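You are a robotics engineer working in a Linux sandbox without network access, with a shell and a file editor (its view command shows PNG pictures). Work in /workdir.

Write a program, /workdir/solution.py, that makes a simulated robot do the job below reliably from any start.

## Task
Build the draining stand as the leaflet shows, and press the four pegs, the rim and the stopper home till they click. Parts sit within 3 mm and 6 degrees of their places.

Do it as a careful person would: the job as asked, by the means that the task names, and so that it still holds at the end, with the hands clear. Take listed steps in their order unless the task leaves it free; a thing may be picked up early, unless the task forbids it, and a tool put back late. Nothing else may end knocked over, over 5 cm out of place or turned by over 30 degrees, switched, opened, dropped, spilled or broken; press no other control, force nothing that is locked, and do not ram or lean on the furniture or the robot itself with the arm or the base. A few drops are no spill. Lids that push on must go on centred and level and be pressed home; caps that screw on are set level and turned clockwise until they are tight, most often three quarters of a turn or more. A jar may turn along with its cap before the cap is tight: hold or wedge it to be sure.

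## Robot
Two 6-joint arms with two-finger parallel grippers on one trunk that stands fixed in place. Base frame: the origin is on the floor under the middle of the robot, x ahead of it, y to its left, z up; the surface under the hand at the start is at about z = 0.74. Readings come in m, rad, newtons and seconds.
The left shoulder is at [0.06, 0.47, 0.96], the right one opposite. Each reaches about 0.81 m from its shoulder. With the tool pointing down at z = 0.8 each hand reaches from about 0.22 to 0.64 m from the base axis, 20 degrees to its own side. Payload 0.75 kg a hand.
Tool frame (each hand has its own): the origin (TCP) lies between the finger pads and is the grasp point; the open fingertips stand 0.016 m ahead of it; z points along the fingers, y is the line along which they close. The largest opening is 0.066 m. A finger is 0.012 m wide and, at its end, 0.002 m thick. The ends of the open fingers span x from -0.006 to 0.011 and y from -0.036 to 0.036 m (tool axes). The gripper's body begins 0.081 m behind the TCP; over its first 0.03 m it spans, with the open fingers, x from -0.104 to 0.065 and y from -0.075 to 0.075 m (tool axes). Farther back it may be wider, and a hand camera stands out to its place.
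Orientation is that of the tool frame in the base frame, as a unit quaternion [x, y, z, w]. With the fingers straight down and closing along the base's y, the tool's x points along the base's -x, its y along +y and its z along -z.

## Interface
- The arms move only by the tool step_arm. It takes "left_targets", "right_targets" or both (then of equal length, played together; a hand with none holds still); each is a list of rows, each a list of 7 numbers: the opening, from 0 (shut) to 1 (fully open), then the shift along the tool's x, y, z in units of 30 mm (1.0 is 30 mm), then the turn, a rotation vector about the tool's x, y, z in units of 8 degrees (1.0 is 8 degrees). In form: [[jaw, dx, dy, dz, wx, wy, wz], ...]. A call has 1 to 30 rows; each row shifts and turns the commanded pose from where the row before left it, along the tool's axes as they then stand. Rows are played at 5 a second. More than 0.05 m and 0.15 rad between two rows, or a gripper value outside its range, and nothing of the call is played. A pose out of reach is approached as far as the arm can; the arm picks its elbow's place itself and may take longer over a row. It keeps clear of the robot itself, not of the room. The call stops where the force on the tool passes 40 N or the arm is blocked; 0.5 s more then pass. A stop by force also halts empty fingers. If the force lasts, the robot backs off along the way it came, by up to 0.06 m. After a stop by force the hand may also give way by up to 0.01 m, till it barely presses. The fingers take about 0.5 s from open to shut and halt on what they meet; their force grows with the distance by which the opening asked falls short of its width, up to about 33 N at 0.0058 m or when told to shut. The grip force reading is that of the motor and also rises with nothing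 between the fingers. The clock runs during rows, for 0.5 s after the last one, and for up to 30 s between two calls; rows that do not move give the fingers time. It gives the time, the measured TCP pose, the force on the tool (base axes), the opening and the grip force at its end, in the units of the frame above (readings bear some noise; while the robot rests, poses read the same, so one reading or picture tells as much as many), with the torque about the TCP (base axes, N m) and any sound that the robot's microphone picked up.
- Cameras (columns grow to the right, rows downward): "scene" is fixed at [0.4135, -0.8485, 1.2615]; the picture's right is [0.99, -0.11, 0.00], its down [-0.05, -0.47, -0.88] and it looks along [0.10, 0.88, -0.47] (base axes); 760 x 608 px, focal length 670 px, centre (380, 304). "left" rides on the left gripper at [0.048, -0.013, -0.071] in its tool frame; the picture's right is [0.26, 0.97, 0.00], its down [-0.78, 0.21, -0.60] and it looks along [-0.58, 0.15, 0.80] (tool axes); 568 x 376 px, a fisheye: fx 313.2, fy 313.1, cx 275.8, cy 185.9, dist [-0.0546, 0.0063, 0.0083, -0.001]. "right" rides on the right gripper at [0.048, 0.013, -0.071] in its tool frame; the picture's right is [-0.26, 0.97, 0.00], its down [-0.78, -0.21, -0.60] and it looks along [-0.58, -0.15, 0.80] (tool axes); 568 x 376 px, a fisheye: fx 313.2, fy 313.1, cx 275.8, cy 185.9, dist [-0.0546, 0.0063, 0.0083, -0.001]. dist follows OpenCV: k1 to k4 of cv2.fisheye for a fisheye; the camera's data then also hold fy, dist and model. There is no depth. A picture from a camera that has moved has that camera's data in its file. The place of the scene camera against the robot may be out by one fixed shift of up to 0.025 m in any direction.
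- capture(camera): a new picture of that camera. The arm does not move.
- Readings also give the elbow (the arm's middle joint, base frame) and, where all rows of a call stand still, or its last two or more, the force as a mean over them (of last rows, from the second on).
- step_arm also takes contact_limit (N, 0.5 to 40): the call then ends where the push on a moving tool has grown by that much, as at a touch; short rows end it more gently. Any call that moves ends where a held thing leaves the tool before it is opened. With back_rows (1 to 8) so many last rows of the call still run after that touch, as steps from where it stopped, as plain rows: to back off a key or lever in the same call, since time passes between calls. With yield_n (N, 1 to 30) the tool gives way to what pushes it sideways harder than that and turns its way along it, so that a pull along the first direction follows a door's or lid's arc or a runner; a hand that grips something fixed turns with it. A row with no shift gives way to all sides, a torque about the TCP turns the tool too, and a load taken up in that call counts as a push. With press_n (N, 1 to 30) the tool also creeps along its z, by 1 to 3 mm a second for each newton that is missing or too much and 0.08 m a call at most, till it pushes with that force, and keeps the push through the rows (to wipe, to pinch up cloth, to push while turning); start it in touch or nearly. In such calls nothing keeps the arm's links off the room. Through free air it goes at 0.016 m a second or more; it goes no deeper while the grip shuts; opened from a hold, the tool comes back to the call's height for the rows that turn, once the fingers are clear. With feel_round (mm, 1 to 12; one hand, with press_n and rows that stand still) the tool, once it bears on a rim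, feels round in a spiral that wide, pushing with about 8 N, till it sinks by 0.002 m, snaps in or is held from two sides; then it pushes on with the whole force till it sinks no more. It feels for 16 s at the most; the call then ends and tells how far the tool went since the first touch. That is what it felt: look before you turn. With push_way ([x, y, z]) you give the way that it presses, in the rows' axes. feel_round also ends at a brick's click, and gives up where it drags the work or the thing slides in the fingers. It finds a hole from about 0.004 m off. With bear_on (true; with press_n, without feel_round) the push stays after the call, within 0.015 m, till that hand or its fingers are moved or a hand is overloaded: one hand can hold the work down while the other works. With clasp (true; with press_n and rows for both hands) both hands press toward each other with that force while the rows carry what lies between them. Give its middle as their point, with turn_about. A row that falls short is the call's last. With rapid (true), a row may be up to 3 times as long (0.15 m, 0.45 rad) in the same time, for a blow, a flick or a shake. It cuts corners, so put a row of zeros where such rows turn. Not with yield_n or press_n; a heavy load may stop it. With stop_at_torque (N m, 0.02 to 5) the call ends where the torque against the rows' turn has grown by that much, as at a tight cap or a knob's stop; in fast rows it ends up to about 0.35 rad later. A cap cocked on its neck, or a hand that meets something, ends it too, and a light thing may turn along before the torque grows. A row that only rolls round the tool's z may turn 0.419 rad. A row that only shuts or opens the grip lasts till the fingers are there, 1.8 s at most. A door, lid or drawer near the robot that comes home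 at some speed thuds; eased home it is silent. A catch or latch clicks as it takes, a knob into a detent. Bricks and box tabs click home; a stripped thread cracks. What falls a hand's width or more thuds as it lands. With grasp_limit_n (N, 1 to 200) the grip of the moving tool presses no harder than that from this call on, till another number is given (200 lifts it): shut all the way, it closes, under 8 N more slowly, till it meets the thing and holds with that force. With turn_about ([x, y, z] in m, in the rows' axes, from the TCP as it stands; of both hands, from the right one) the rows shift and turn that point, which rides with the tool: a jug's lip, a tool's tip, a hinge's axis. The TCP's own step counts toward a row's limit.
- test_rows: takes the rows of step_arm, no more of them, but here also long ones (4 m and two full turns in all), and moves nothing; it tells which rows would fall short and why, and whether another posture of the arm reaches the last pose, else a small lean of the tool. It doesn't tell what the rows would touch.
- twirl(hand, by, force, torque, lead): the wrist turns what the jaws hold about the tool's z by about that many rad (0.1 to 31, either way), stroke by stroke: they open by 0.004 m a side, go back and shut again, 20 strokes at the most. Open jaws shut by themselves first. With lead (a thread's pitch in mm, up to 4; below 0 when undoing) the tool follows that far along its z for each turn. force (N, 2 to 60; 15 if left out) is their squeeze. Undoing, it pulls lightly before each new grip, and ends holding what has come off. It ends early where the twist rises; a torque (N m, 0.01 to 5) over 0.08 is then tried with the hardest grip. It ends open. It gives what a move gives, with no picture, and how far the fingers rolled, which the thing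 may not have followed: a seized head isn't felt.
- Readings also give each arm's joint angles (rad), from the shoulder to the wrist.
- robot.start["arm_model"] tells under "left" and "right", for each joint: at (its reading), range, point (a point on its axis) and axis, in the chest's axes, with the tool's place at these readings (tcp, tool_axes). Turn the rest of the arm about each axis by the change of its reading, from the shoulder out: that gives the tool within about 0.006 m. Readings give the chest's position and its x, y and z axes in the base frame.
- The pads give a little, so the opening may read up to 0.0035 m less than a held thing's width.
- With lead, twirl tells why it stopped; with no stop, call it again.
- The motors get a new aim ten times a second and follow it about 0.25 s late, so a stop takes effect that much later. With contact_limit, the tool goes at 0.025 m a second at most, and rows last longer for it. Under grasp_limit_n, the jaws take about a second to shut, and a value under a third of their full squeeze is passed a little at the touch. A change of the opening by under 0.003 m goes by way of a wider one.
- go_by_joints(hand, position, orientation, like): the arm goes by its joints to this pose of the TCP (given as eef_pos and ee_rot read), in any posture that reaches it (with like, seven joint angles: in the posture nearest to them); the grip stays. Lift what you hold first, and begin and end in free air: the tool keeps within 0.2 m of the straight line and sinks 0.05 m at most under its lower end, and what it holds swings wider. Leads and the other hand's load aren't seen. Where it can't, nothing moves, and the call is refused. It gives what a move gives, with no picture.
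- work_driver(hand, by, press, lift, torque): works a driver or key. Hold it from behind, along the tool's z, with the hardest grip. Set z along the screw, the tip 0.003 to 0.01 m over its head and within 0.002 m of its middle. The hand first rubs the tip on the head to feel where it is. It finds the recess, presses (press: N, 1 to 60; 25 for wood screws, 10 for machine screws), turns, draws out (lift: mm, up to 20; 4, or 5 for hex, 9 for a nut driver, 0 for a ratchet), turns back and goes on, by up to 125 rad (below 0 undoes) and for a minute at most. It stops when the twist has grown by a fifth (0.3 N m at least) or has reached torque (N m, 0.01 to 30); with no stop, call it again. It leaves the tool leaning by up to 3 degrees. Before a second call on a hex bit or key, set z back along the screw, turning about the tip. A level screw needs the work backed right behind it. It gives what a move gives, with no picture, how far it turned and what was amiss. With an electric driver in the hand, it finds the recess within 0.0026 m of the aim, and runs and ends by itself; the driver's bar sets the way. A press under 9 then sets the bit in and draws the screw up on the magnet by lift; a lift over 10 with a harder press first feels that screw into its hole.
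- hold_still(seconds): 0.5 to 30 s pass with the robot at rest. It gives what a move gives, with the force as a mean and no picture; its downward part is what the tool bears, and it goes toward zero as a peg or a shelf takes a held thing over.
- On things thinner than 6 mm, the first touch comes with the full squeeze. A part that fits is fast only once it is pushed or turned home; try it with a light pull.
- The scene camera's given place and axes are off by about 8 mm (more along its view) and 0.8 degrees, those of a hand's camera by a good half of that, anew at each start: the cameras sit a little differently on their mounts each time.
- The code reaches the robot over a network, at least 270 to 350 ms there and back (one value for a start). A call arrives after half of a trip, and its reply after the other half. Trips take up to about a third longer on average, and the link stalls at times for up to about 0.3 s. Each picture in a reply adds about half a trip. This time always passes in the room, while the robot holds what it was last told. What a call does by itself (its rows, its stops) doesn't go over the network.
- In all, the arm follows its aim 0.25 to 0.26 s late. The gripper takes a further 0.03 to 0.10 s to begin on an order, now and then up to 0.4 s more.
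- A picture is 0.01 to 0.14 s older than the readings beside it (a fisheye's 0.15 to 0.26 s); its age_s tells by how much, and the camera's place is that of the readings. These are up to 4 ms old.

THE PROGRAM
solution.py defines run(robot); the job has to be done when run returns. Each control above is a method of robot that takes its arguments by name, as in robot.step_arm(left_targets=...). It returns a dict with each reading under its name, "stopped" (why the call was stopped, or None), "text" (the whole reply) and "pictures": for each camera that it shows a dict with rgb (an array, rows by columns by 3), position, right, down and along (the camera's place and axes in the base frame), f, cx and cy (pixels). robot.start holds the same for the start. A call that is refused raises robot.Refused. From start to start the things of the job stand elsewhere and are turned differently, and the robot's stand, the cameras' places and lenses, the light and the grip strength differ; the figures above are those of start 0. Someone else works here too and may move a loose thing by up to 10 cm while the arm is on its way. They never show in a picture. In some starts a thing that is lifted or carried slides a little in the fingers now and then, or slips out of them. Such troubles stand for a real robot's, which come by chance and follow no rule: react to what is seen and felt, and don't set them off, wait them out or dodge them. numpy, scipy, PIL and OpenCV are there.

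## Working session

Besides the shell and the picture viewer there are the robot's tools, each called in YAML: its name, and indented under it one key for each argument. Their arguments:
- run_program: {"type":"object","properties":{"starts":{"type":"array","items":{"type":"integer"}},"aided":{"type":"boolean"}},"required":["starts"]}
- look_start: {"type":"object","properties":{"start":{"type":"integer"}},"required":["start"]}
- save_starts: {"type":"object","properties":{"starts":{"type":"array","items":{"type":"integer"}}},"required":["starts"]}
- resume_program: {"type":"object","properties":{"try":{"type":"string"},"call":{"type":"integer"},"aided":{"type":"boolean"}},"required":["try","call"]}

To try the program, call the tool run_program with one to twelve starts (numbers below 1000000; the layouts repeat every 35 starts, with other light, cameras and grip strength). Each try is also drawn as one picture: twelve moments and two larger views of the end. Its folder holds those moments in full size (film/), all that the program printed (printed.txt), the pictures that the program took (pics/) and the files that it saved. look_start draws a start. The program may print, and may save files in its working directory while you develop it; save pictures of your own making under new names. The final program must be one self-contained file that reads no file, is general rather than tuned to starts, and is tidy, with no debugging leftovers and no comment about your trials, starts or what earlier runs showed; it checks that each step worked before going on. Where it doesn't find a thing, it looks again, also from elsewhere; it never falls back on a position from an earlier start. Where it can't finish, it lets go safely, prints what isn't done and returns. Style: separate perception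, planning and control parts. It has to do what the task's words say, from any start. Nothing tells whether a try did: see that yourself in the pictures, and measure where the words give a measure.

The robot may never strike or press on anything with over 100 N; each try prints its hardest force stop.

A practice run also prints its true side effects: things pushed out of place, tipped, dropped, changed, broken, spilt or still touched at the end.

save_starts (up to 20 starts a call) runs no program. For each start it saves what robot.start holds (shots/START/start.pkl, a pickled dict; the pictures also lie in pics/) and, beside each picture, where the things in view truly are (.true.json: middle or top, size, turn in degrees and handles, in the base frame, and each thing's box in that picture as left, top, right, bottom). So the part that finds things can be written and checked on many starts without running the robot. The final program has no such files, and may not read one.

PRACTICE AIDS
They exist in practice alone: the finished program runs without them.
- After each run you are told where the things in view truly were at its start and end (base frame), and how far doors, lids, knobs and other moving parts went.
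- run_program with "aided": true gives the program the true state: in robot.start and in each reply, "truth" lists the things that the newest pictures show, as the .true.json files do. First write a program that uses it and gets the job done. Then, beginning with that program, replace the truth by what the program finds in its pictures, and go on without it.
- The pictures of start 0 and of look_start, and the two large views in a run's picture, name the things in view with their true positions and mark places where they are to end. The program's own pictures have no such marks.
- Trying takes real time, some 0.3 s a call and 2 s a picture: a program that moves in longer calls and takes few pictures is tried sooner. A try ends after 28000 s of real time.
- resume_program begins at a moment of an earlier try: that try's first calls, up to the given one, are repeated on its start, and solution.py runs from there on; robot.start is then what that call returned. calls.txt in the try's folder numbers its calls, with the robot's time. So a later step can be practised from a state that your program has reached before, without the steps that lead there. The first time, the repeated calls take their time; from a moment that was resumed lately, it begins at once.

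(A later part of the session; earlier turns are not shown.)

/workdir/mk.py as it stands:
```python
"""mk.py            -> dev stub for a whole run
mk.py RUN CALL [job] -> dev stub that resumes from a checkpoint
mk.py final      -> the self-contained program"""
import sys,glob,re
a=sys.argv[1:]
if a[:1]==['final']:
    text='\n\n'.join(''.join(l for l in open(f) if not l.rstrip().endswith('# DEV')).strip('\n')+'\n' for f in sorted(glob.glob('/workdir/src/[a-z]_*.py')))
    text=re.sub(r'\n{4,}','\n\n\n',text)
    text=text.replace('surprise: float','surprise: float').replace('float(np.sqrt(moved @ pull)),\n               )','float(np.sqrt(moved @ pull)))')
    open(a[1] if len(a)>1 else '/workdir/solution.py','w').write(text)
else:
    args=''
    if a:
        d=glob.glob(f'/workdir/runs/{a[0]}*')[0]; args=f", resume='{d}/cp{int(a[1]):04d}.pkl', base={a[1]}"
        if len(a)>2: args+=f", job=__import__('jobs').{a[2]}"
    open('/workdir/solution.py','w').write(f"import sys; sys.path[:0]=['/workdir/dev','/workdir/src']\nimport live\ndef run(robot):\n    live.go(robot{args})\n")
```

```bash
cd /workdir; cat src/j_grasping.py
```

```text
from i_planning import *  # DEV
# ======================================================================================
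# Planning, part 3: how to grip a thing so that it can be both picked up and put in its place.
# ======================================================================================

DOWNWARD = turn(EY * np.pi)
HOVER = 45 * MM
LEANS = np.r_[np.arange(-170, 181, 10), -45, 45, -135, 135] * DEG


@dataclass
class Grasp:
    """A pose of the tool in a thing's frame, and the opening with which the fingers come to it."""
    arm: Arm
    hold: Hold
    tool: np.ndarray
    gap: float
    cost: float = 0.0

    @property
    def width(self):
        return self.hold.width * MM


def spins(kind):
    """The turns about its axis after which a part fits as well as before."""
    count = 24 if kind.round else kind.folds
    return pose(rotation=about_z(np.arange(count) * 2 * np.pi / count))


def gripping(hold, leans, half_turns=0):
    """The poses of the tool, in a thing's frame, that take a hold at some leans."""
    point = pose(np.array(hold.point) * MM, hold.axes @ hold.skew @ about_z(half_turns * np.pi) @ about_y(leans) @ DOWNWARD)
    return point @ pose((-PINCH[0], 0, hold.depth * MM - FINGER_END))


def openings(hold):
    return [min((hold.width + spare) * MM, OPENING) for spare in (17, 9)]


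def awkwardness(arm, tools, rise):
    """The cost of the postures at poses of the tool and straight above them; infinite where out of reach."""
    low, high = arm.solve(tools), arm.solve(shifted(tools, rise * EZ))
    fine = within_limits(arm, low) & within_limits(arm, high) & (tools[..., 2, 2] < -0.15) & (np.abs(tools[..., 2, 1]) < 0.85) \
        & (np.abs(high - low).max(axis=-1) < 0.7)
    lean = np.arccos(np.clip(-tools[..., 2, 2], -1, 1))
    return np.where(fine, strain(arm, np.nan_to_num(low)) + 0.3 * strain(arm, np.nan_to_num(high)) + 0.8 * lean ** 2, np.inf)


def ways_out(tools):
    """The ways on which open fingers can leave a thing: straight up, or back along themselves."""
    return np.broadcast_to(EZ, tools[..., :3, 2].shape), -tools[..., :3, 2]


def gaps_along(room, tools, ways, shares):
    """The clearances at some shares of the way from each of some poses of the tool to where it hovers."""
    postures = room.arm.solve(shifted(tools[:, None], HOVER * ways[:, None] * np.array(shares)[:, None])).reshape(-1, 6)
    return np.where(np.isnan(postures).any(axis=1), -FAR, room.clearance(np.nan_to_num(postures))).reshape(len(tools), -1)


def way_out(room):
    """The way on which an empty hand leaves where it is: up, unless it would catch on something there."""
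    tools = room.arm.tool()[None]
    up, back = (gaps_along(room, tools, ways, np.linspace(0.1, 1, 10)).min() for ways in ways_out(tools))
    return ways_out(tools)[int(up < min(back, 2 * MM) - 1.5 * MM)][0]


def tightness(room, tools, ways, least):
    """The cost of having little room at poses of the tool and on some ways from them; infinite with less than the least."""
    gaps = gaps_along(room, tools, ways, (0, 0.3, 1))
    fine = gaps.min(axis=1) > least
    if fine.any():
        fine[fine] = gaps_along(room, tools[fine], ways[fine], (0.15, 0.47, 0.65, 0.82)).min(axis=1) > least
    return np.where(fine, 0.5 * ramp(-gaps[:, 0], -4 * MM, 0) + 0.5 * ramp(-gaps[:, 1], -5 * MM, 0), np.inf)


def cheapest(room, tools, costs, least, leaving):
    """The index and the whole cost of the best among poses of the tool, for coming down to them or for leaving them."""
    best = (None, np.inf)
    order = np.argsort(costs)[:np.isfinite(costs).sum()]
    for batch in np.array_split(order, len(order) // 4 + 1):
        if not len(batch) or costs[batch[0]] > best[1] - 0.3:
            break
        up, back = ways_out(tools[batch])
        total = costs[batch] + tightness(room, tools[batch], up, least)
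        if leaving and np.isinf(total).all():
            total = costs[batch] + tightness(room, tools[batch], back, least) + 0.3
        if total.min() < best[1]:
            best = (batch[np.argmin(total)], total.min())
    return best


def shuts_freely(scene, arm, thing, tools, hold):
    """At which poses of the tool the fingertips meet nothing but a thing as they shut on a hold of it."""
    room, gaps = Room(scene, arm, ignore=(thing,), alone=True), np.linspace(hold.width * MM, openings(hold)[0], 4)
    room.points = np.vstack([points[points[:, 2] > 5 * MM] for points, _ in (gripper_points(arm, gap) for gap in gaps[:-1])])
    room.radii = np.zeros(len(room.points))
    return room.around(tools).min(axis=1) > -1.5 * MM


def release_gap(width):
    return min(width + 8 * MM, OPENING)


def choose_grasp(scene, arm, thing, places, source, holds, beat, margin):
    """The best grasp of a thing, at its pose or at source, with which it can be put at one of some places; None if there is none."""
    kind, source, families = thing.kind, thing.pose if source is None else source, []
    holds = holds or kind.holds + kind.fallen_holds * bool(source[2, 2] < 0.95)
    for hold, half_turns in itertools.product(holds, range(2 if kind is BASE else 1)):
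        tools = spins(kind) @ gripping(hold, LEANS, half_turns)[:, None]
        picks = source @ tools
        pick_costs = awkwardness(arm, picks, HOVER)
        able = hold.cost + pick_costs.min(axis=1) < beat
        if able.any():
            puts = (places[:, None] @ tools[able, None]).reshape(able.sum(), -1, 4, 4) if len(places) else picks[able]
            put_costs = awkwardness(arm, puts, HOVER + kind.entry * MM) if len(places) else np.zeros(puts.shape[:2])
            families += [(hold.cost + costs[0].min() + costs[1].min(), hold, *poses, costs) for poses, costs in
                         zip(zip(picks[able], puts), zip(pick_costs[able], put_costs))]
    best, rooms = None, {}

    def room(gap, putting):
        if (gap, putting) not in rooms:
            rooms[gap, putting] = Room(scene, arm, gap, scene.stand() if putting and kind is BASE else (thing,), alone=True)
            rooms[gap, putting].obstacles += [(thing.shape, place) for place in (places if putting else [source])]
        return rooms[gap, putting]

    for least, hold, picks, puts, costs in sorted(families, key=lambda family: family[0]):
        if least >= (best.cost - 0.4 if best else beat):
            break
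        reached = np.flatnonzero(np.isfinite(costs[0]))
        costs[0][reached[~shuts_freely(scene, arm, thing, picks[reached], hold)]] = np.inf
        put_cost = cheapest(room(release_gap(hold.width * MM), True), puts, costs[1], margin, True)[1] if len(places) else 0
        for narrow, gap in enumerate(openings(hold) if np.isfinite(put_cost) else ()):
            k, pick_cost = cheapest(room(gap, False), picks, costs[0], margin, False)
            cost = hold.cost + pick_cost + put_cost + 0.3 * narrow
            if cost < (best.cost if best else beat):
                best = Grasp(arm, hold, inverse(source) @ picks[k], gap, cost)
    return best


def choose_placing(scene, thing, place):
    """Of a place for a held thing and its like turns, the one that its arm can best put it at; None if there is none."""
    arm, kind = thing.holder, thing.kind
    options = place @ spins(kind)
    tools = options @ inverse(thing.unknown.value)
    costs = awkwardness(arm, tools, 35 * MM) + 0.05 * np.nan_to_num(np.abs(arm.solve(tools) - arm.joints).max(axis=1))
    room = Room(scene, arm, release_gap(arm.gap), load=False, alone=True)
    room.obstacles.append((thing.shape, place))
    k, _ = cheapest(room, tools, costs, -1.5 * MM, True)
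    return None if k is None else options[k]


def choose_landing(scene, thing, places):
    """The first of some places on the table at which a held thing can be let go, and how far above it; (None, 0) if there is none."""
    for place, drop in ((place, drop * MM) for place in places for drop in (0, 4, 8, 13)):
        chosen = choose_placing(scene, thing, shifted(place, drop * EZ))
        if chosen is not None:
            return shifted(chosen, -drop * EZ), drop
    return None, 0


def best_grasp(scene, thing, places, source=None, holds=None, beat=np.inf, margin=0.8 * MM):
    """The best grasp of a thing with either of the free arms."""
    best, at = None, (thing.pose if source is None else source)[:3, 3]
    for arm in sorted(scene.free_arms(), key=lambda each: norm(each.chain.shoulder - at)):
        best = choose_grasp(scene, arm, thing, places, source, holds, best.cost - 0.3 if best else beat, margin) or best
    return best


def any_grasp(scene, thing):
    """A grasp that gets a thing out of a tight spot, if need be askew and with the fingers brushing what lies beside it."""
    kind, holds = thing.kind, thing.kind.holds + thing.kind.fallen_holds
    holds += tuple(replace(hold, cost=hold.cost + abs(angle) / 20, skew=about(angle * DEG)) for hold in holds
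                   for about in [about_x] * (kind is not HOOP) + [about_z] * (not kind.round) for angle in (-18, 18, -32, 32))
    return best_grasp(scene, thing, (), holds=holds) or best_grasp(scene, thing, (), holds=holds, margin=-2 * MM)


# ======================================================================================
# Planning, part 4: where the base should stand for a step, and where things can be put aside.
# ======================================================================================


ELBOW_ROOM = Shape([], [Tube(0, 110, -50, 100)])        # kept free round a thing that is to be picked up


def gap_between(shape, place, bodies):
    """The distance of a thing from the nearest of some others."""
    points, gaps = carry(place, shape.skin[::2]), [1.0]
    for other, other_place in bodies:
        if norm(carry(other_place, other.middle) - carry(place, shape.middle)) < other.size + shape.size + 0.06:
            gaps.append(other.distance(carry(inverse(other_place), points)).min())
    return min(gaps)


def lanes(scene, shift):
    """The room that the base sweeps on its way, ahead or back and then sideways, as obstacles."""
    block = carry(scene.base.pose, corners(*BASE.shape.high[:2] / MM, 0, 100) * MM)
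    stops = [block, block + shift * EX, block + shift]
    return [(Shape([], [Hull(np.vstack(leg))]), np.eye(4)) for leg in zip(stops, stops[1:])]


def in_the_way(scene, shift):
    """The things that the base would run into."""
    swept, standing = lanes(scene, shift), lanes(scene, 0 * shift)
    return [thing for thing in scene.known(scene.mat, *scene.stand()) if not (thing.holder or thing.rests_on)
            and (gap := gap_between(thing.shape, thing.pose, swept)) < 5 * MM
            and gap < gap_between(thing.shape, thing.pose, standing) - 1 * MM]


def haul_grasp(scene, shift):
    """The best grasp of a wall of the base that lies across its way; pulling is better than pushing."""
    place = scene.base.pose
    facing = [unit(place[:3, :3] @ np.multiply(hold.point, (1, 1, 0))) @ unit(shift) for hold in WALL_HOLDS]
    holds = [replace(hold, cost=0.5 * (1 - way)) for hold, way in zip(WALL_HOLDS, facing) if abs(way) > 0.7]
    return best_grasp(scene, scene.base, shifted(place, shift)[None], holds=holds)


def legs_of(shift):
    return [leg for leg in (shift * EX, shift * EY) if norm(leg)]


def can_haul(scene, shift):
    before, possible = scene.belief.state(), True
    with scene.without(in_the_way(scene, shift)):
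        for leg in legs_of(shift):
            possible = possible and haul_grasp(scene, leg) is not None
            scene.shake(scene.stand(), np.zeros((6, 6)), pose(leg))
    scene.belief.restore(before)
    return possible


def seat_effort(scene, arm, step, earlier, shifts):
    """How awkward a step is at best after each of some shifts of the base, with only the stand and some earlier steps' parts in the way."""
    kind, efforts = step.part.kind, [np.full(len(shifts), 6.0)]
    turned = step.release_place @ spins(kind)[::2 if kind.round else 1, None]
    for hold in kind.holds:
        room = Room(scene, arm, release_gap(hold.width * MM), load=False, alone=True)
        room.obstacles = [(thing.shape, thing.pose) for thing in scene.stand()] + [(other.part.shape, other.place) for other in earlier]
        tools = (turned @ gripping(hold, LEANS[np.abs(LEANS) < 1.1])).reshape(-1, 4, 4)
        tools = shifted(tools[room.around(tools).min(axis=1) > 0], shifts[:, None])
        efforts.append(hold.cost + awkwardness(arm, tools, HOVER + kind.entry * MM).min(axis=1, initial=np.inf))
    return np.min(efforts, axis=0)


def choose_shift(scene, steps):
    """By how much the base is best slid for some steps; it is to stay on the mat."""
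    slack = (inverse(scene.mat.pose) @ scene.base.pose)[0, 3] - BASE.shape.high[1] + MAT.shape.high[0] - 6 * MM
    backs = [0.0] + [way for way in (0.5 * slack, slack) if way > 0.025] if slack > -0.015 else [slack]
    sideways = [0.0] + [side * way for way in (0.03, 0.045, 0.07, 0.1, 0.13) for side in (1, -1)]
    shifts = np.array([(-x, y, 0) for x in backs for y in sideways])
    efforts = np.array([np.min([seat_effort(scene, arm, step, steps[:number], shifts) for arm in near_arms(scene, step.part)], axis=0)
                        for number, step in enumerate(steps)]) ** 2
    costs = efforts.max(axis=0) + 0.5 * efforts.mean(axis=0) + 0.8 * np.count_nonzero(shifts, axis=1)
    costs += [sum(np.inf if thing in scene.holders else 0.5 for thing in in_the_way(scene, shift)) for shift in shifts]
    return next((shifts[k] for k in np.argsort(costs) if np.isfinite(costs[k]) and can_haul(scene, shifts[k])), np.zeros(3))


def free_spots(scene, thing, rotations, keep_out, users):
    """Poses in which a thing would rest flat and clear of all else; first those that are handy for some arms that may use it."""
    shape, mat = thing.shape, scene.mat.pose
    bodies = scene.bodies(thing, scene.mat) + scene.surroundings() + lanes(scene, np.zeros(3))
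    bringers, options = near_arms(scene, thing), []
    for x, y in itertools.product(np.arange(-0.14, 0.25, 0.025), np.arange(-0.5, 0.53, 0.025)):
        at = carry(mat, (x, y, 0))
        stretch = [max(min(norm((at - arm.chain.shoulder)[:2]) for arm in arms) - 0.48, 0) for arms in (bringers, users)]
        options.append((np.dot((3, 2), stretch) + 0.6 * norm(at - thing.middle) + 0.6 * norm(at - scene.base.middle), at))
    for _, at in sorted(options, key=lambda option: option[0]):
        if min(other.distance(carry(inverse(place), at[None] + 10 * MM * EZ))[0] for other, place in bodies) < 30 * MM:
            continue
        for rotation in rotations:
            place = resting(shape, rotation, at[0], at[1], scene.level(at))
            outline = carry(place, corners(*(shape.high - shape.middle)[:2] / MM + 6, 0, shape.high[2] / MM) * MM)
            around = (outline[:, None] + corners(20, 20, 0, 0) * MM * (scene.level(at) < MAT_TOP)).reshape(-1, 3)
            on_table = carry(inverse(mat), outline)[:, 0].min() > -MAT.shape.high[0] - 5 * MM
            if on_table and np.ptp(scene.level(around)) == 0 and gap_between(shape, place, bodies) > 24 * MM \
                    and gap_between(shape, place, keep_out) > 15 * MM:
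                yield place


def staging_ways(thing):
    """The ways up in which a thing may be let go, none less upright than it is, each with the way up in which it then rests."""
    kind, upright = thing.kind, thing.pose[2, 2]
    ways = [(rest, rest) for number, rest in enumerate(kind.rests) if number == 0 or rest[2, 2] > upright - 0.3]
    return ways + [(about_x(kind.topples), UPRIGHT)] * bool(kind.topples and upright < 0.5)


def plan_staging(scene, thing, seat, keep_out=(), straight_on=False):
    """The cost, a grasp and a free spot for putting a thing aside; if it is to go straight on to its seat, the cost is that of both moves."""
    kind, users = thing.kind, arms_near(scene, seat[:3, 3], 0.06)
    best, least = (np.inf, None, None), best_grasp(scene, thing, ())
    for number, (way, rest) in enumerate(staging_ways(thing) if least else ()):
        yaws = [0] if kind.round and abs(way[2, 2]) > 0.9 else np.arange(0, 180 if way[2, 2] > 0.9 else 360, 30) * DEG
        for tried, place in enumerate(itertools.islice(free_spots(scene, thing, about_z(np.array(yaws)) @ way, keep_out, users), 0, 750, 5)):
            if best[0] < least.cost + 0.3 or (best[1] and tried >= 30):
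                break
            level, reach = scene.level(place[:3, 3]), min(norm(place[:3, 3] - arm.chain.shoulder) for arm in users)
            cost = 0.2 * number + 0.4 * (level < MAT_TOP) + 3 * max(reach - 0.6, 0)
            first = best_grasp(scene, thing, place[None], beat=best[0] - cost - 0.2)
            if first and straight_on:
                landed = resting(kind.shape, place[:3, :3] @ way.T @ rest, *carry(place, kind.shape.middle)[:2], level)
                second = best_grasp(scene, thing, seat[None], landed, beat=best[0] - cost - first.cost)
                cost += second.cost if second else np.inf
            if first and cost + first.cost < best[0]:
                best = (cost + first.cost, first, place)
    return best


def entangled(scene, thing):
    """Whether a loose thing lies on the base or against something else."""
    return not thing.rests_on and gap_between(thing.shape, thing.pose, scene.bodies(thing, scene.mat) + lanes(scene, np.zeros(3))) < 4 * MM


def crowding(scene, thing):
    """The fewest of its nearest neighbours without which a thing could be picked up."""
    loose = [other for other in scene.known(thing, scene.mat, *scene.holders, *scene.stand()) if not other.holder]
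    nearest = sorted(loose, key=lambda other: norm(other.middle - thing.middle))[:4]
    for group in (group for count in range(5) for group in itertools.combinations(nearest, count)):
        with scene.without(group):
            if best_grasp(scene, thing, (), beat=3):
                return group
    return ()


# ======================================================================================
# Planning, part 5: the steps of the leaflet.
# ======================================================================================


def feet_of(kind, place):
    """The points on which a part stands at a pose."""
    return carry(place, np.array(kind.feet) * MM)


@dataclass(eq=False)
class Step:
    """A part and its seat on the base. The parts of the carriers form that seat."""
    base: Thing
    part: Thing
    seat: np.ndarray
    carriers: tuple = ()
    clicked: bool = False
    presses: int = 0            # how often the part has been pushed with all the force that is used

    @property
    def done(self):
        return self.part.rests_on is self.base

    @property
    def place(self):
        """Where the part belongs, given how the carriers have come to sit."""
        drifts = [step.part.middle - carry(step.place, step.part.shape.middle) for step in self.carriers]
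        return shifted(self.base.pose @ self.seat, np.mean(drifts or [np.zeros(3)], axis=0).clip(-1.5 * MM, 1.5 * MM) * (1, 1, 0))

    @property
    def release_place(self):
        return shifted(self.place, self.part.kind.drop * MM * EZ)

    def errors(self, place=None):
        """How far the part's feet are beside their places, how far the higher one is above its place, and how much it leans."""
        kind, place = self.part.kind, self.part.pose if place is None else place
        feet, homes = feet_of(kind, place), feet_of(kind, self.place)
        offsets = min(feet - homes, feet - homes[::-1], key=norm)
        return np.linalg.norm(offsets[:, :2], axis=1).max(), offsets[:, 2].max(), angle_between(place[:3, 2], EZ)

    @property
    def height(self):
        return self.errors()[1]

    @property
    def engaged(self):
        """Whether the part has passed the mouth of its seat."""
        beside, above, lean = self.errors()
        return beside < 5 * MM and above < (self.part.kind.entry - 4) * MM and lean < 8 * DEG

    @property
    def home(self):
        return self.home_at(self.part.pose)

    def home_at(self, place):
        beside, above, lean = self.errors(place)
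        return beside < 2.8 * MM and abs(above) < 2.8 * MM and lean < 5 * DEG

    @property
    def fast(self):
        """Whether a part that clicks has done so, or has stood several hard pushes without."""
        return self.clicked or not self.part.kind.clicks or self.presses >= 3

    def tool(self, turned, height):
        """The tool's pose that holds the part some millimetres above its seat, turned as it is in a given pose."""
        kind = self.part.kind
        shift = feet_of(kind, self.place).mean(axis=0) - feet_of(kind, turned).mean(axis=0) + height * MM * EZ
        return shifted(turned, shift) @ inverse(self.part.unknown.value)

    def nearest_place(self):
        """Of the like poses in which the part is home, the one nearest to its present pose."""
        kind, now = self.part.kind, self.part.pose
        if kind.round:
            return pose(self.place[:3, 3], turn_between(now[:3, 2], EZ) @ now[:3, :3])
        return min(self.place @ spins(kind), key=lambda option: norm(difference(option, now)[3:]))


def shows_home(scene, view, step):
    """Whether a view shows a step's part clearly, and at home."""
    fit = scene.fit(view, step.part, step.part.doubts()[0])
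    return convincing(fit) and fit.agreement > 0.65 and step.home_at(fit.pose)


def arms_near(scene, point, leeway):
    """The arm that is nearest to a point, and the other one too if it is about as near."""
    reach = {arm: norm(arm.chain.shoulder - point) for arm in scene.arms}
    return [arm for arm in sorted(reach, key=reach.get) if reach[arm] < min(reach.values()) + leeway]


def near_arms(scene, thing):
    """The arm that holds a thing, or else those that are near it."""
    return [thing.holder] if thing.holder else arms_near(scene, thing.middle, 0.15)


def gone_astray(scene, step, later):
    """Whether a step's part has fallen on the side of an arm for which a later seat would be even farther off."""
    shoulder = near_arms(scene, step.part)[0].chain.shoulder
    return step.part.toppled and norm(step.place[:3, 3] - shoulder) < norm(later.place[:3, 3] - shoulder)


def leaflet(scene):
    """The steps in the leaflet's order, in three stretches; for each stretch the base may stand elsewhere."""
    def steps(parts, seats, carriers=()):
        shoulder = near_arms(scene, parts[0])[0].chain.shoulder
        parts = sorted(parts, key=lambda part: (not part.found, norm(part.middle - scene.base.middle)))
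        seats = sorted(seats, key=lambda place: -norm((scene.base.pose @ place)[:3, 3] - shoulder))
        return [Step(scene.base, part, place, carriers) for part, place in zip(parts, seats)]

    rails, sleeve, bar = steps(scene.rails, RAIL_SEATS), steps([scene.sleeve], [SLEEVE_SEAT]), steps([scene.bar], [BAR_SEAT])
    return [rails + steps(scene.hoops, HOOP_SEATS, rails),
            steps([scene.grid], [GRID_SEAT]) + sleeve + steps([scene.rim], [RIM_SEAT], sleeve) + steps([scene.stopper], [STOPPER_SEAT]),
            bar + steps(scene.pegs, PEG_SEATS, bar)]
```

```bash
cd /workdir; cp -r src old/src_022; python mk.py; cat solution.py; python - <<'E'
for s in (141,143,148,151,157,161,164,168,173,145,153,156): print(s, s%35, end='; ')
E
```

```text
import sys; sys.path[:0]=['/workdir/dev','/workdir/src']
import live
def run(robot):
    live.go(robot)
141 1; 143 3; 148 8; 151 11; 157 17; 161 21; 164 24; 168 28; 173 33; 145 5; 153 13; 156 16; 
```

run_program:
  starts: [141,143,148,151,157,161,164,168,173,145,153,156]

```text
start 141: the program ran to its end; ended at 972 s after 417 calls; force stops 0; side effects: none; picture: runs/023_start141/film.png
truly, at the start (base frame, m): draining base middle [0.53, 0.015, 0.763], turned -90.0 degrees; plate rail middle [0.584, 0.465, 0.749], turned 175.0 degrees; plate rail middle [0.376, 0.372, 0.761], turned 62.0 degrees; peg bar middle [0.375, 0.014, 0.762], turned -90.0 degrees; plate hoop middle [0.553, 0.385, 0.802], turned -90.0 degrees; plate hoop middle [0.553, 0.349, 0.802], turned -90.0 degrees; plate hoop middle [0.553, 0.313, 0.802], turned -90.0 degrees; plate hoop middle [0.554, 0.277, 0.802], turned -90.0 degrees; plate hoop middle [0.554, 0.241, 0.802], turned -90.0 degrees; plate hoop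 middle [0.554, 0.205, 0.802], turned -90.0 degrees; drain grid middle [0.489, -0.443, 0.744], turned 70.0 degrees; cutlery sleeve middle [0.57, -0.415, 0.782], turned 83.0 degrees; glass peg middle [0.591, -0.198, 0.806], turned -90.0 degrees; glass peg middle [0.591, -0.243, 0.806], turned -90.0 degrees; glass peg middle [0.591, -0.288, 0.806], turned -90.0 degrees; glass peg middle [0.591, -0.333, 0.806], turned -90.0 degrees
truly, at the end (base frame, m): draining base middle [0.435, 0.02, 0.763], turned -89.0 degrees; plate rail middle [0.436, 0.054, 0.769], turned 91.0 degrees; plate rail middle [0.506, 0.056, 0.769], turned -89.0 degrees; peg bar middle [0.373, 0.053, 0.77], turned -89.0 degrees; plate hoop middle [0.469, 0.125, 0.806], turned -89.0 degrees; plate hoop middle [0.47, 0.097, 0.806], turned -89.0 degrees; plate hoop middle [0.47, 0.069, 0.806], turned -89.0 degrees; plate hoop middle [0.471, 0.041, 0.806], turned -89.0 degrees; plate hoop middle [0.472, 0.013, 0.806], turned -88.0 degrees; plate hoop middle [0.473, -0.015, 0.806], turned -89.0 degrees; cutlery sleeve middle [0.482, -0.084, 0.802], turned 71.0 degrees; glass peg middle [0.371, 0.119, 0.814], turned -105.0 degrees; glass peg middle [0.372, 0.075, 0.814], turned -105.0 degrees; glass peg middle [0.373, 0.031, 0.814], turned -75.0 degrees; glass peg middle [0.374, -0.013, 0.814], turned -44.0 degrees; sleeve rim middle [0.482, -0.084, 0.846], turned -161.0 degrees
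The stand is built.

start 143: the program ran to its end; ended at 932 s after 412 calls; force stops 0; side effects: none; picture: runs/023_start143/film.png
truly, at the start (base frame, m): draining base middle [0.525, 0.015, 0.763], turned -90.0 degrees; plate rail middle [0.331, 0.311, 0.761], turned -99.0 degrees; plate rail middle [0.439, 0.307, 0.761], turned 94.0 degrees; peg bar middle [0.37, 0.015, 0.762], turned -90.0 degrees; plate hoop middle [0.55, 0.385, 0.802], turned -90.0 degrees; plate hoop middle [0.55, 0.349, 0.802], turned -90.0 degrees; plate hoop middle [0.55, 0.313, 0.802], turned -90.0 degrees; plate hoop middle [0.55, 0.277, 0.802], turned -90.0 degrees; plate hoop middle [0.55, 0.241, 0.802], turned -90.0 degrees; plate hoop middle [0.55, 0.205, 0.802], turned -90.0 degrees; drain grid middle [0.457, -0.296, 0.756], turned -17.0 degrees; cutlery sleeve middle [0.433, -0.374, 0.794], turned -14.0 degrees; glass peg middle [0.585, -0.197, 0.806], turned -90.0 degrees; glass peg middle [0.585, -0.242, 0.806], turned -90.0 degrees; glass peg middle [0.585, -0.287, 0.806], turned -90.0 degrees; glass peg middle [0.585, -0.332, 0.806], turned -90.0 degrees
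truly, at the end (base frame, m): draining base middle [0.433, 0.021, 0.763], turned -89.0 degrees; plate rail middle [0.434, 0.056, 0.769], turned -89.0 degrees; plate rail middle [0.504, 0.058, 0.769], turned 91.0 degrees; peg bar middle [0.37, 0.054, 0.77], turned -89.0 degrees; plate hoop middle [0.467, 0.127, 0.806], turned -89.0 degrees; plate hoop middle [0.468, 0.099, 0.806], turned -88.0 degrees; plate hoop middle [0.468, 0.071, 0.806], turned -89.0 degrees; plate hoop middle [0.469, 0.043, 0.806], turned -89.0 degrees; plate hoop middle [0.47, 0.014, 0.806], turned -89.0 degrees; plate hoop middle [0.471, -0.014, 0.806], turned -89.0 degrees; cutlery sleeve middle [0.481, -0.081, 0.802], turned 112.0 degrees; glass peg middle [0.369, 0.12, 0.814], turned -105.0 degrees; glass peg middle [0.37, 0.076, 0.814], turned -74.0 degrees; glass peg middle [0.371, 0.032, 0.814], turned -74.0 degrees; glass peg middle [0.372, -0.012, 0.815], turned -74.0 degrees; sleeve rim middle [0.481, -0.081, 0.846], turned -66.0 degrees
The stand is built.

start 148: the program ran to its end; ended at 995 s after 405 calls; force stops 0; side effects: none; picture: runs/023_start148/film.png
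truly, at the start (base frame, m): draining base middle [0.525, 0.015, 0.763], turned -90.0 degrees; plate rail middle [0.365, 0.28, 0.761], turned -90.0 degrees; plate rail middle [0.42, 0.28, 0.761], turned -90.0 degrees; peg bar middle [0.37, 0.015, 0.762], turned -90.0 degrees; plate hoop middle [0.55, 0.385, 0.802], turned -90.0 degrees; plate hoop middle [0.55, 0.349, 0.802], turned -90.0 degrees; plate hoop middle [0.55, 0.313, 0.802], turned -90.0 degrees; plate hoop middle [0.55, 0.277, 0.802], turned -90.0 degrees; plate hoop middle [0.55, 0.241, 0.802], turned -90.0 degrees; plate hoop middle [0.55, 0.205, 0.802], turned -90.0 degrees; drain grid middle [0.398, -0.308, 0.756], turned 3.0 degrees; cutlery sleeve middle [0.481, -0.283, 0.794], turned 14.0 degrees; glass peg middle [0.585, -0.197, 0.806], turned -90.0 degrees; glass peg middle [0.585, -0.242, 0.806], turned -90.0 degrees; glass peg middle [0.585, -0.287, 0.806], turned -90.0 degrees; glass peg middle [0.585, -0.332, 0.806], turned -90.0 degrees
truly, at the end (base frame, m): draining base middle [0.432, 0.017, 0.763], turned -90.0 degrees; plate rail middle [0.433, 0.051, 0.769], turned -90.0 degrees; plate rail middle [0.503, 0.052, 0.769], turned -90.0 degrees; peg bar middle [0.37, 0.051, 0.77], turned -90.0 degrees; plate hoop middle [0.467, 0.121, 0.806], turned -90.0 degrees; plate hoop middle [0.467, 0.093, 0.806], turned -89.0 degrees; plate hoop middle [0.468, 0.066, 0.806], turned -90.0 degrees; plate hoop middle [0.468, 0.037, 0.806], turned -89.0 degrees; plate hoop middle [0.469, 0.009, 0.806], turned -90.0 degrees; plate hoop middle [0.469, -0.018, 0.806], turned -90.0 degrees; cutlery sleeve middle [0.477, -0.087, 0.802], turned 95.0 degrees; glass peg middle [0.369, 0.117, 0.814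], turned -93.0 degrees; glass peg middle [0.37, 0.073, 0.814], turned -106.0 degrees; glass peg middle [0.37, 0.029, 0.814], turned -106.0 degrees; glass peg middle [0.37, -0.015, 0.814], turned -60.0 degrees; sleeve rim middle [0.477, -0.087, 0.846], turned -20.0 degrees
The stand is built.

start 151: the program ran to its end; ended at 956 s after 417 calls; force stops 0; side effects: none; picture: runs/023_start151/film.png
truly, at the start (base frame, m): draining base middle [0.525, 0.015, 0.763], turned -90.0 degrees; plate rail middle [0.52, 0.472, 0.749], turned 178.0 degrees; plate rail middle [0.329, 0.33, 0.761], turned 102.0 degrees; peg bar middle [0.344, -0.017, 0.762], turned -71.0 degrees; plate hoop middle [0.55, 0.385, 0.802], turned -90.0 degrees; plate hoop middle [0.55, 0.349, 0.802], turned -90.0 degrees; plate hoop middle [0.55, 0.313, 0.802], turned -90.0 degrees; plate hoop middle [0.55, 0.277, 0.802], turned -90.0 degrees; plate hoop middle [0.55, 0.241, 0.802], turned -90.0 degrees; plate hoop middle [0.55, 0.205, 0.802], turned -90.0 degrees; drain grid middle [0.522, -0.195, 0.756], turned -94.0 degrees; cutlery sleeve middle [0.673, -0.333, 0.782], turned 109.0 degrees; glass peg middle [0.585, -0.197, 0.806], turned -90.0 degrees; glass peg middle [0.585, -0.242, 0.806], turned -90.0 degrees; glass peg middle [0.585, -0.287, 0.806], turned -90.0 degrees; glass peg middle [0.585, -0.332, 0.806], turned -90.0 degrees
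truly, at the end (base frame, m): draining base middle [0.433, 0.021, 0.763], turned -89.0 degrees; plate rail middle [0.433, 0.055, 0.769], turned -89.0 degrees; plate rail middle [0.503, 0.057, 0.769], turned -89.0 degrees; peg bar middle [0.37, 0.054, 0.77], turned -89.0 degrees; plate hoop middle [0.466, 0.126, 0.806], turned -88.0 degrees; plate hoop middle [0.467, 0.098, 0.806], turned -88.0 degrees; plate hoop middle [0.468, 0.07, 0.806], turned -88.0 degrees; plate hoop middle [0.469, 0.042, 0.806], turned -88.0 degrees; plate hoop middle [0.469, 0.014, 0.806], turned -89.0 degrees; plate hoop middle [0.47, -0.014, 0.806], turned -88.0 degrees; cutlery sleeve middle [0.48, -0.082, 0.802], turned 156.0 degrees; glass peg middle [0.368, 0.119, 0.814], turned -107.0 degrees; glass peg middle [0.37, 0.075, 0.814], turned -104.0 degrees; glass peg middle [0.371, 0.031, 0.814], turned -74.0 degrees; glass peg middle [0.372, -0.012, 0.814], turned -59.0 degrees; sleeve rim middle [0.48, -0.082, 0.846], turned -83.0 degrees
The stand is built.

start 157: the program ran to its end; ended at 1063 s after 442 calls; force stops 0; side effects: none; picture: runs/023_start157/film.png
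truly, at the start (base frame, m): draining base middle [0.519, 0.007, 0.763], turned -89.0 degrees; plate rail middle [0.356, 0.271, 0.761], turned -89.0 degrees; plate rail middle [0.411, 0.271, 0.761], turned -89.0 degrees; peg bar middle [0.364, 0.006, 0.762], turned -89.0 degrees; plate hoop middle [0.54, 0.378, 0.802], turned -89.0 degrees; plate hoop middle [0.541, 0.342, 0.802], turned -89.0 degrees; plate hoop middle [0.541, 0.306, 0.802], turned -89.0 degrees; plate hoop middle [0.541, 0.27, 0.802], turned -89.0 degrees; plate hoop middle [0.542, 0.234, 0.802], turned -89.0 degrees; plate hoop middle [0.542, 0.198, 0.802], turned -89.0 degrees; drain grid middle [0.76, -0.293, 0.744], turned 61.0 degrees; cutlery sleeve middle [0.487, -0.357, 0.794], turned -134.0 degrees; glass peg middle [0.581, -0.205, 0.806], turned -89.0 degrees; glass peg middle [0.582, -0.25, 0.806], turned -89.0 degrees; glass peg middle [0.582, -0.295, 0.806], turned -89.0 degrees; glass peg middle [0.582, -0.34, 0.806], turned -89.0 degrees
truly, at the end (base frame, m): draining base middle [0.428, 0.013, 0.763], turned -88.0 degrees; plate rail middle [0.429, 0.047, 0.769], turned 92.0 degrees; plate rail middle [0.498, 0.049, 0.769], turned -88.0 degrees; peg bar middle [0.365, 0.045, 0.77], turned 92.0 degrees; plate hoop middle [0.461, 0.118, 0.806], turned -88.0 degrees; plate hoop middle [0.462, 0.09, 0.806], turned 92.0 degrees; plate hoop middle [0.463, 0.062, 0.806], turned -88.0 degrees; plate hoop middle [0.464, 0.034, 0.806], turned -88.0 degrees; plate hoop middle [0.466, 0.006, 0.806], turned -88.0 degrees; plate hoop middle [0.467, -0.022, 0.806], turned -88.0 degrees; cutlery sleeve middle [0.478, -0.089, 0.802], turned 141.0 degrees; glass peg middle [0.363, 0.111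, 0.814], turned -104.0 degrees; glass peg middle [0.364, 0.067, 0.814], turned -105.0 degrees; glass peg middle [0.366, 0.023, 0.814], turned -74.0 degrees; glass peg middle [0.368, -0.021, 0.814], turned -58.0 degrees; sleeve rim middle [0.478, -0.089, 0.846], turned 168.0 degrees
Setback: the hoop is not home.
Setback: the hoop is not home.
The stand is built.

start 161: the program ran to its end; ended at 969 s after 389 calls; force stops 0; side effects: none; picture: runs/023_start161/film.png
truly, at the start (base frame, m): draining base middle [0.475, 0.015, 0.763], turned -90.0 degrees; plate rail middle [0.333, 0.291, 0.761], turned 97.0 degrees; plate rail middle [0.403, 0.279, 0.761], turned 80.0 degrees; peg bar middle [0.286, 0.006, 0.762], turned -99.0 degrees; plate hoop middle [0.5, 0.385, 0.802], turned -90.0 degrees; plate hoop middle [0.5, 0.349, 0.802], turned -90.0 degrees; plate hoop middle [0.5, 0.313, 0.802], turned -90.0 degrees; plate hoop middle [0.5, 0.277, 0.802], turned -90.0 degrees; plate hoop middle [0.5, 0.241, 0.802], turned -90.0 degrees; plate hoop middle [0.5, 0.205, 0.802], turned -90.0 degrees; drain grid middle [0.46, -0.225, 0.756], turned 72.0 degrees; cutlery sleeve middle [0.458, -0.314, 0.794], turned -94.0 degrees; glass peg middle [0.535, -0.197, 0.806], turned -90.0 degrees; glass peg middle [0.535, -0.242, 0.806], turned -90.0 degrees; glass peg middle [0.535, -0.287, 0.806], turned -90.0 degrees; glass peg middle [0.535, -0.332, 0.806], turned -90.0 degrees
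truly, at the end (base frame, m): draining base middle [0.475, 0.015, 0.763], turned -90.0 degrees; plate rail middle [0.477, 0.049, 0.769], turned -90.0 degrees; plate rail middle [0.547, 0.049, 0.769], turned -90.0 degrees; peg bar middle [0.413, 0.049, 0.77], turned -90.0 degrees; plate hoop middle [0.511, 0.119, 0.806], turned 90.0 degrees; plate hoop middle [0.512, 0.091, 0.806], turned 90.0 degrees; plate hoop middle [0.512, 0.063, 0.806], turned 90.0 degrees; plate hoop middle [0.512, 0.035, 0.806], turned 90.0 degrees; plate hoop middle [0.512, 0.007, 0.806], turned -90.0 degrees; plate hoop middle [0.512, -0.021, 0.806], turned -90.0 degrees; cutlery sleeve middle [0.521, -0.089, 0.802], turned -79.0 degrees; glass peg middle [0.413, 0.114, 0.814], turned -92.0 degrees; glass peg middle [0.413, 0.07, 0.814], turned -120.0 degrees; glass peg middle [0.413, 0.027, 0.814], turned -137.0 degrees; glass peg middle [0.414, -0.018, 0.814], turned -105.0 degrees; sleeve rim middle [0.521, -0.089, 0.846], turned -160.0 degrees
The stand is built.

start 164: the program ran to its end; ended at 1012 s after 428 calls; force stops 0; side effects: none; picture: runs/023_start164/film.png
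truly, at the start (base frame, m): draining base middle [0.525, 0.015, 0.763], turned -90.0 degrees; plate rail middle [0.378, 0.341, 0.761], turned 71.0 degrees; plate rail middle [0.617, 0.455, 0.749], turned -178.0 degrees; peg bar middle [0.37, 0.015, 0.762], turned -90.0 degrees; plate hoop middle [0.55, 0.385, 0.802], turned -90.0 degrees; plate hoop middle [0.55, 0.349, 0.802], turned -90.0 degrees; plate hoop middle [0.55, 0.313, 0.802], turned -90.0 degrees; plate hoop middle [0.55, 0.277, 0.802], turned -90.0 degrees; plate hoop middle [0.55, 0.241, 0.802], turned -90.0 degrees; plate hoop middle [0.55, 0.205, 0.802], turned -90.0 degrees; drain grid middle [0.738, -0.403, 0.744], turned 176.0 degrees; cutlery sleeve middle [0.437, -0.464, 0.768], turned -176.0 degrees; glass peg middle [0.585, -0.197, 0.806], turned -90.0 degrees; glass peg middle [0.585, -0.242, 0.806], turned -90.0 degrees; glass peg middle [0.585, -0.287, 0.806], turned -90.0 degrees; glass peg middle [0.585, -0.332, 0.806], turned -90.0 degrees
truly, at the end (base frame, m): draining base middle [0.483, 0.02, 0.763], turned -89.0 degrees; plate rail middle [0.554, 0.055, 0.769], turned 91.0 degrees; plate rail middle [0.484, 0.054, 0.769], turned -89.0 degrees; peg bar middle [0.421, 0.052, 0.77], turned -89.0 degrees; plate hoop middle [0.518, 0.124, 0.806], turned 91.0 degrees; plate hoop middle [0.518, 0.096, 0.806], turned -89.0 degrees; plate hoop middle [0.519, 0.068, 0.806], turned -89.0 degrees; plate hoop middle [0.52, 0.04, 0.806], turned -89.0 degrees; plate hoop middle [0.52, 0.012, 0.806], turned -89.0 degrees; plate hoop middle [0.52, -0.016, 0.806], turned -89.0 degrees; cutlery sleeve middle [0.529, -0.084, 0.802], turned 86.0 degrees; glass peg middle [0.419, 0.118,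 0.814], turned -119.0 degrees; glass peg middle [0.42, 0.074, 0.814], turned -132.0 degrees; glass peg middle [0.421, 0.03, 0.814], turned -120.0 degrees; glass peg middle [0.422, -0.014, 0.814], turned -100.0 degrees; sleeve rim middle [0.529, -0.084, 0.846], turned 115.0 degrees
The stand is built.

start 168: the program ran to its end; ended at 1059 s after 447 calls; force stops 0; side effects: none; picture: runs/023_start168/film.png
truly, at the start (base frame, m): draining base middle [0.575, 0.065, 0.763], turned -90.0 degrees; plate rail middle [0.362, 0.387, 0.758], turned 95.0 degrees; plate rail middle [0.47, 0.33, 0.761], turned -90.0 degrees; peg bar middle [0.42, 0.065, 0.762], turned -90.0 degrees; plate hoop middle [0.6, 0.435, 0.802], turned -90.0 degrees; plate hoop middle [0.6, 0.399, 0.802], turned -90.0 degrees; plate hoop middle [0.6, 0.363, 0.802], turned -90.0 degrees; plate hoop middle [0.6, 0.327, 0.802], turned -90.0 degrees; plate hoop middle [0.6, 0.291, 0.802], turned -90.0 degrees; plate hoop middle [0.6, 0.255, 0.802], turned -90.0 degrees; drain grid middle [0.392, -0.332, 0.756], turned 28.0 degrees; cutlery sleeve middle [0.538, -0.208, 0.794], turned -124.0 degrees; glass peg middle [0.635, -0.147, 0.806], turned -90.0 degrees; glass peg middle [0.635, -0.192, 0.806], turned -90.0 degrees; glass peg middle [0.635, -0.237, 0.806], turned -90.0 degrees; glass peg middle [0.635, -0.282, 0.806], turned -90.0 degrees
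truly, at the end (base frame, m): draining base middle [0.472, -0.052, 0.763], turned -87.0 degrees; plate rail middle [0.472, -0.017, 0.769], turned -87.0 degrees; plate rail middle [0.542, -0.014, 0.769], turned -87.0 degrees; peg bar middle [0.409, -0.021, 0.77], turned 93.0 degrees; plate hoop middle [0.503, 0.055, 0.806], turned -87.0 degrees; plate hoop middle [0.505, 0.027, 0.806], turned -87.0 degrees; plate hoop middle [0.506, -0.001, 0.806], turned -87.0 degrees; plate hoop middle [0.508, -0.029, 0.806], turned -87.0 degrees; plate hoop middle [0.509, -0.057, 0.806], turned -88.0 degrees; plate hoop middle [0.51, -0.086, 0.806], turned -87.0 degrees; cutlery sleeve middle [0.521, -0.153, 0.802], turned -57.0 degrees; glass peg middle [0.405, 0.045, 0.814], turned -60.0 degrees; glass peg middle [0.407, 0.001, 0.814], turned -58.0 degrees; glass peg middle [0.409, -0.043, 0.814], turned -45.0 degrees; glass peg middle [0.412, -0.087, 0.814], turned -44.0 degrees; sleeve rim middle [0.521, -0.153, 0.846], turned -96.0 degrees
Setback: the peg does not enter its seat.
The stand is built.

start 173: the program ran to its end; ended at 1011 s after 418 calls; force stops 0; side effects: none; picture: runs/023_start173/film.png
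truly, at the start (base frame, m): draining base middle [0.517, 0.013, 0.763], turned -90.0 degrees; plate rail middle [0.449, 0.428, 0.749], turned -1.0 degrees; plate rail middle [0.318, 0.213, 0.761], turned 89.0 degrees; peg bar middle [0.35, -0.04, 0.762], turned -93.0 degrees; plate hoop middle [0.541, 0.383, 0.802], turned -90.0 degrees; plate hoop middle [0.541, 0.347, 0.802], turned -90.0 degrees; plate hoop middle [0.541, 0.311, 0.802], turned -90.0 degrees; plate hoop middle [0.541, 0.275, 0.802], turned -90.0 degrees; plate hoop middle [0.541, 0.239, 0.802], turned -90.0 degrees; plate hoop middle [0.542, 0.203, 0.802], turned -90.0 degrees; drain grid middle [0.497, -0.237, 0.756], turned 49.0 degrees; cutlery sleeve middle [0.666, -0.272, 0.788], turned 60.0 degrees; glass peg middle [0.578, -0.199, 0.806], turned -90.0 degrees; glass peg middle [0.578, -0.244, 0.806], turned -90.0 degrees; glass peg middle [0.578, -0.289, 0.806], turned -90.0 degrees; glass peg middle [0.578, -0.334, 0.806], turned -90.0 degrees
truly, at the end (base frame, m): draining base middle [0.473, 0.018, 0.763], turned -89.0 degrees; plate rail middle [0.474, 0.053, 0.769], turned 91.0 degrees; plate rail middle [0.544, 0.054, 0.769], turned 91.0 degrees; peg bar middle [0.41, 0.051, 0.77], turned -89.0 degrees; plate hoop middle [0.507, 0.123, 0.806], turned 91.0 degrees; plate hoop middle [0.508, 0.095, 0.806], turned -89.0 degrees; plate hoop middle [0.508, 0.067, 0.806], turned -89.0 degrees; plate hoop middle [0.509, 0.039, 0.806], turned -89.0 degrees; plate hoop middle [0.51, 0.011, 0.806], turned -89.0 degrees; plate hoop middle [0.511, -0.017, 0.806], turned -89.0 degrees; cutlery sleeve middle [0.521, -0.085, 0.802], turned 51.0 degrees; glass peg middle [0.409, 0.116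, 0.814], turned -31.0 degrees; glass peg middle [0.41, 0.072, 0.814], turned -72.0 degrees; glass peg middle [0.411, 0.028, 0.814], turned -106.0 degrees; glass peg middle [0.412, -0.016, 0.814], turned -119.0 degrees; sleeve rim middle [0.521, -0.085, 0.846], turned 72.0 degrees
The stand is built.

start 145: the program ran to its end; ended at 951 s after 412 calls; force stops 0; side effects: none; picture: runs/023_start145/film.png
truly, at the start (base frame, m): draining base middle [0.529, 0.02, 0.763], turned -89.0 degrees; plate rail middle [0.357, 0.247, 0.761], turned -106.0 degrees; plate rail middle [0.42, 0.283, 0.761], turned -89.0 degrees; peg bar middle [0.374, 0.017, 0.762], turned -89.0 degrees; plate hoop middle [0.548, 0.39, 0.802], turned -89.0 degrees; plate hoop middle [0.548, 0.354, 0.802], turned -89.0 degrees; plate hoop middle [0.549, 0.318, 0.802], turned -89.0 degrees; plate hoop middle [0.55, 0.282, 0.802], turned -89.0 degrees; plate hoop middle [0.55, 0.246, 0.802], turned -89.0 degrees; plate hoop middle [0.551, 0.21, 0.802], turned -89.0 degrees; drain grid middle [0.412, -0.366, 0.756], turned -1.0 degrees; cutlery sleeve middle [0.512, -0.288, 0.794], turned 6.0 degrees; glass peg middle [0.593, -0.192, 0.806], turned -89.0 degrees; glass peg middle [0.594, -0.237, 0.806], turned -89.0 degrees; glass peg middle [0.594, -0.282, 0.806], turned -89.0 degrees; glass peg middle [0.595, -0.327, 0.806], turned -89.0 degrees
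truly, at the end (base frame, m): draining base middle [0.485, 0.025, 0.763], turned -88.0 degrees; plate rail middle [0.556, 0.063, 0.769], turned -88.0 degrees; plate rail middle [0.486, 0.06, 0.769], turned -88.0 degrees; peg bar middle [0.422, 0.057, 0.77], turned -88.0 degrees; plate hoop middle [0.518, 0.131, 0.806], turned 92.0 degrees; plate hoop middle [0.519, 0.103, 0.806], turned -88.0 degrees; plate hoop middle [0.52, 0.075, 0.806], turned -88.0 degrees; plate hoop middle [0.521, 0.047, 0.806], turned -88.0 degrees; plate hoop middle [0.523, 0.019, 0.806], turned -88.0 degrees; plate hoop middle [0.524, -0.009, 0.806], turned -88.0 degrees; cutlery sleeve middle [0.535, -0.077, 0.802], turned 38.0 degrees; glass peg middle [0.42, 0.123, 0.814], turned -105.0 degrees; glass peg middle [0.421, 0.079, 0.814], turned -104.0 degrees; glass peg middle [0.423, 0.035, 0.814], turned -104.0 degrees; glass peg middle [0.425, -0.009, 0.814], turned -89.0 degrees; sleeve rim middle [0.535, -0.077, 0.846], turned -3.0 degrees
The stand is built.

start 153: the program ran to its end; ended at 1050 s after 437 calls; force stops 0; side effects: none; picture: runs/023_start153/film.png
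truly, at the start (base frame, m): draining base middle [0.522, 0.033, 0.763], turned -90.0 degrees; plate rail middle [0.479, 0.477, 0.749], turned -15.0 degrees; plate rail middle [0.339, 0.397, 0.761], turned 91.0 degrees; peg bar middle [0.355, 0.097, 0.762], turned -89.0 degrees; plate hoop middle [0.544, 0.403, 0.802], turned -90.0 degrees; plate hoop middle [0.544, 0.367, 0.802], turned -90.0 degrees; plate hoop middle [0.544, 0.331, 0.802], turned -90.0 degrees; plate hoop middle [0.545, 0.295, 0.802], turned -90.0 degrees; plate hoop middle [0.545, 0.259, 0.802], turned -90.0 degrees; plate hoop middle [0.545, 0.223, 0.802], turned -90.0 degrees; drain grid middle [0.709, -0.307, 0.744], turned 36.0 degrees; cutlery sleeve middle [0.486, -0.342, 0.794], turned -111.0 degrees; glass peg middle [0.583, -0.179, 0.806], turned -90.0 degrees; glass peg middle [0.584, -0.224, 0.806], turned -90.0 degrees; glass peg middle [0.584, -0.269, 0.806], turned -90.0 degrees; glass peg middle [0.584, -0.314, 0.806], turned -90.0 degrees
truly, at the end (base frame, m): draining base middle [0.428, 0.038, 0.763], turned -89.0 degrees; plate rail middle [0.429, 0.073, 0.769], turned -89.0 degrees; plate rail middle [0.499, 0.074, 0.769], turned -89.0 degrees; peg bar middle [0.366, 0.071, 0.77], turned -89.0 degrees; plate hoop middle [0.462, 0.143, 0.806], turned -89.0 degrees; plate hoop middle [0.463, 0.116, 0.806], turned -89.0 degrees; plate hoop middle [0.464, 0.088, 0.806], turned -89.0 degrees; plate hoop middle [0.464, 0.059, 0.806], turned -89.0 degrees; plate hoop middle [0.465, 0.031, 0.806], turned -89.0 degrees; plate hoop middle [0.466, 0.003, 0.806], turned -89.0 degrees; cutlery sleeve middle [0.476, -0.064, 0.802], turned 32.0 degrees; glass peg middle [0.364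, 0.137, 0.814], turned -72.0 degrees; glass peg middle [0.365, 0.092, 0.814], turned -59.0 degrees; glass peg middle [0.366, 0.048, 0.814], turned -59.0 degrees; glass peg middle [0.367, 0.005, 0.814], turned -73.0 degrees; sleeve rim middle [0.476, -0.064, 0.846], turned 3.0 degrees
Setback: the rim is not where it was.
The stand is built.

start 156: the program ran to its end; ended at 1143 s after 465 calls; force stops 0; side effects: none; picture: runs/023_start156/film.png
truly, at the start (base frame, m): draining base middle [0.525, 0.015, 0.763], turned -90.0 degrees; plate rail middle [0.351, 0.301, 0.761], turned -110.0 degrees; plate rail middle [0.445, 0.436, 0.759], turned -103.0 degrees; peg bar middle [0.334, -0.019, 0.762], turned -100.0 degrees; plate hoop middle [0.55, 0.385, 0.802], turned -90.0 degrees; plate hoop middle [0.55, 0.349, 0.802], turned -90.0 degrees; plate hoop middle [0.55, 0.313, 0.802], turned -90.0 degrees; plate hoop middle [0.55, 0.277, 0.802], turned -90.0 degrees; plate hoop middle [0.55, 0.241, 0.802], turned -90.0 degrees; plate hoop middle [0.55, 0.205, 0.802], turned -90.0 degrees; drain grid middle [0.494, -0.348, 0.756], turned 109.0 degrees; cutlery sleeve middle [0.59, -0.429, 0.782], turned -91.0 degrees; glass peg middle [0.585, -0.197, 0.806], turned -90.0 degrees; glass peg middle [0.585, -0.242, 0.806], turned -90.0 degrees; glass peg middle [0.585, -0.287, 0.806], turned -90.0 degrees; glass peg middle [0.585, -0.332, 0.806], turned -90.0 degrees
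truly, at the end (base frame, m): draining base middle [0.483, 0.021, 0.763], turned -90.0 degrees; plate rail middle [0.555, 0.056, 0.769], turned -90.0 degrees; plate rail middle [0.485, 0.055, 0.769], turned 90.0 degrees; peg bar middle [0.421, 0.054, 0.77], turned -90.0 degrees; plate hoop middle [0.519, 0.126, 0.806], turned 90.0 degrees; plate hoop middle [0.519, 0.097, 0.806], turned -90.0 degrees; plate hoop middle [0.52, 0.069, 0.806], turned -90.0 degrees; plate hoop middle [0.52, 0.041, 0.806], turned -90.0 degrees; plate hoop middle [0.52, 0.013, 0.806], turned -89.0 degrees; plate hoop middle [0.52, -0.015, 0.806], turned -89.0 degrees; cutlery sleeve middle [0.528, -0.083, 0.802], turned -119.0 degrees; glass peg middle [0.42, 0.12, 0.814], turned -119.0 degrees; glass peg middle [0.421, -0.012, 0.814], turned -157.0 degrees; glass peg middle [0.421, 0.076, 0.815], turned -119.0 degrees; glass peg middle [0.421, 0.032, 0.814], turned -120.0 degrees; sleeve rim middle [0.528, -0.083, 0.846], turned -80.0 degrees
Setback: the fingers do not get down beside the rim.
Setback: the rim is not where it was.
The stand is built.
```

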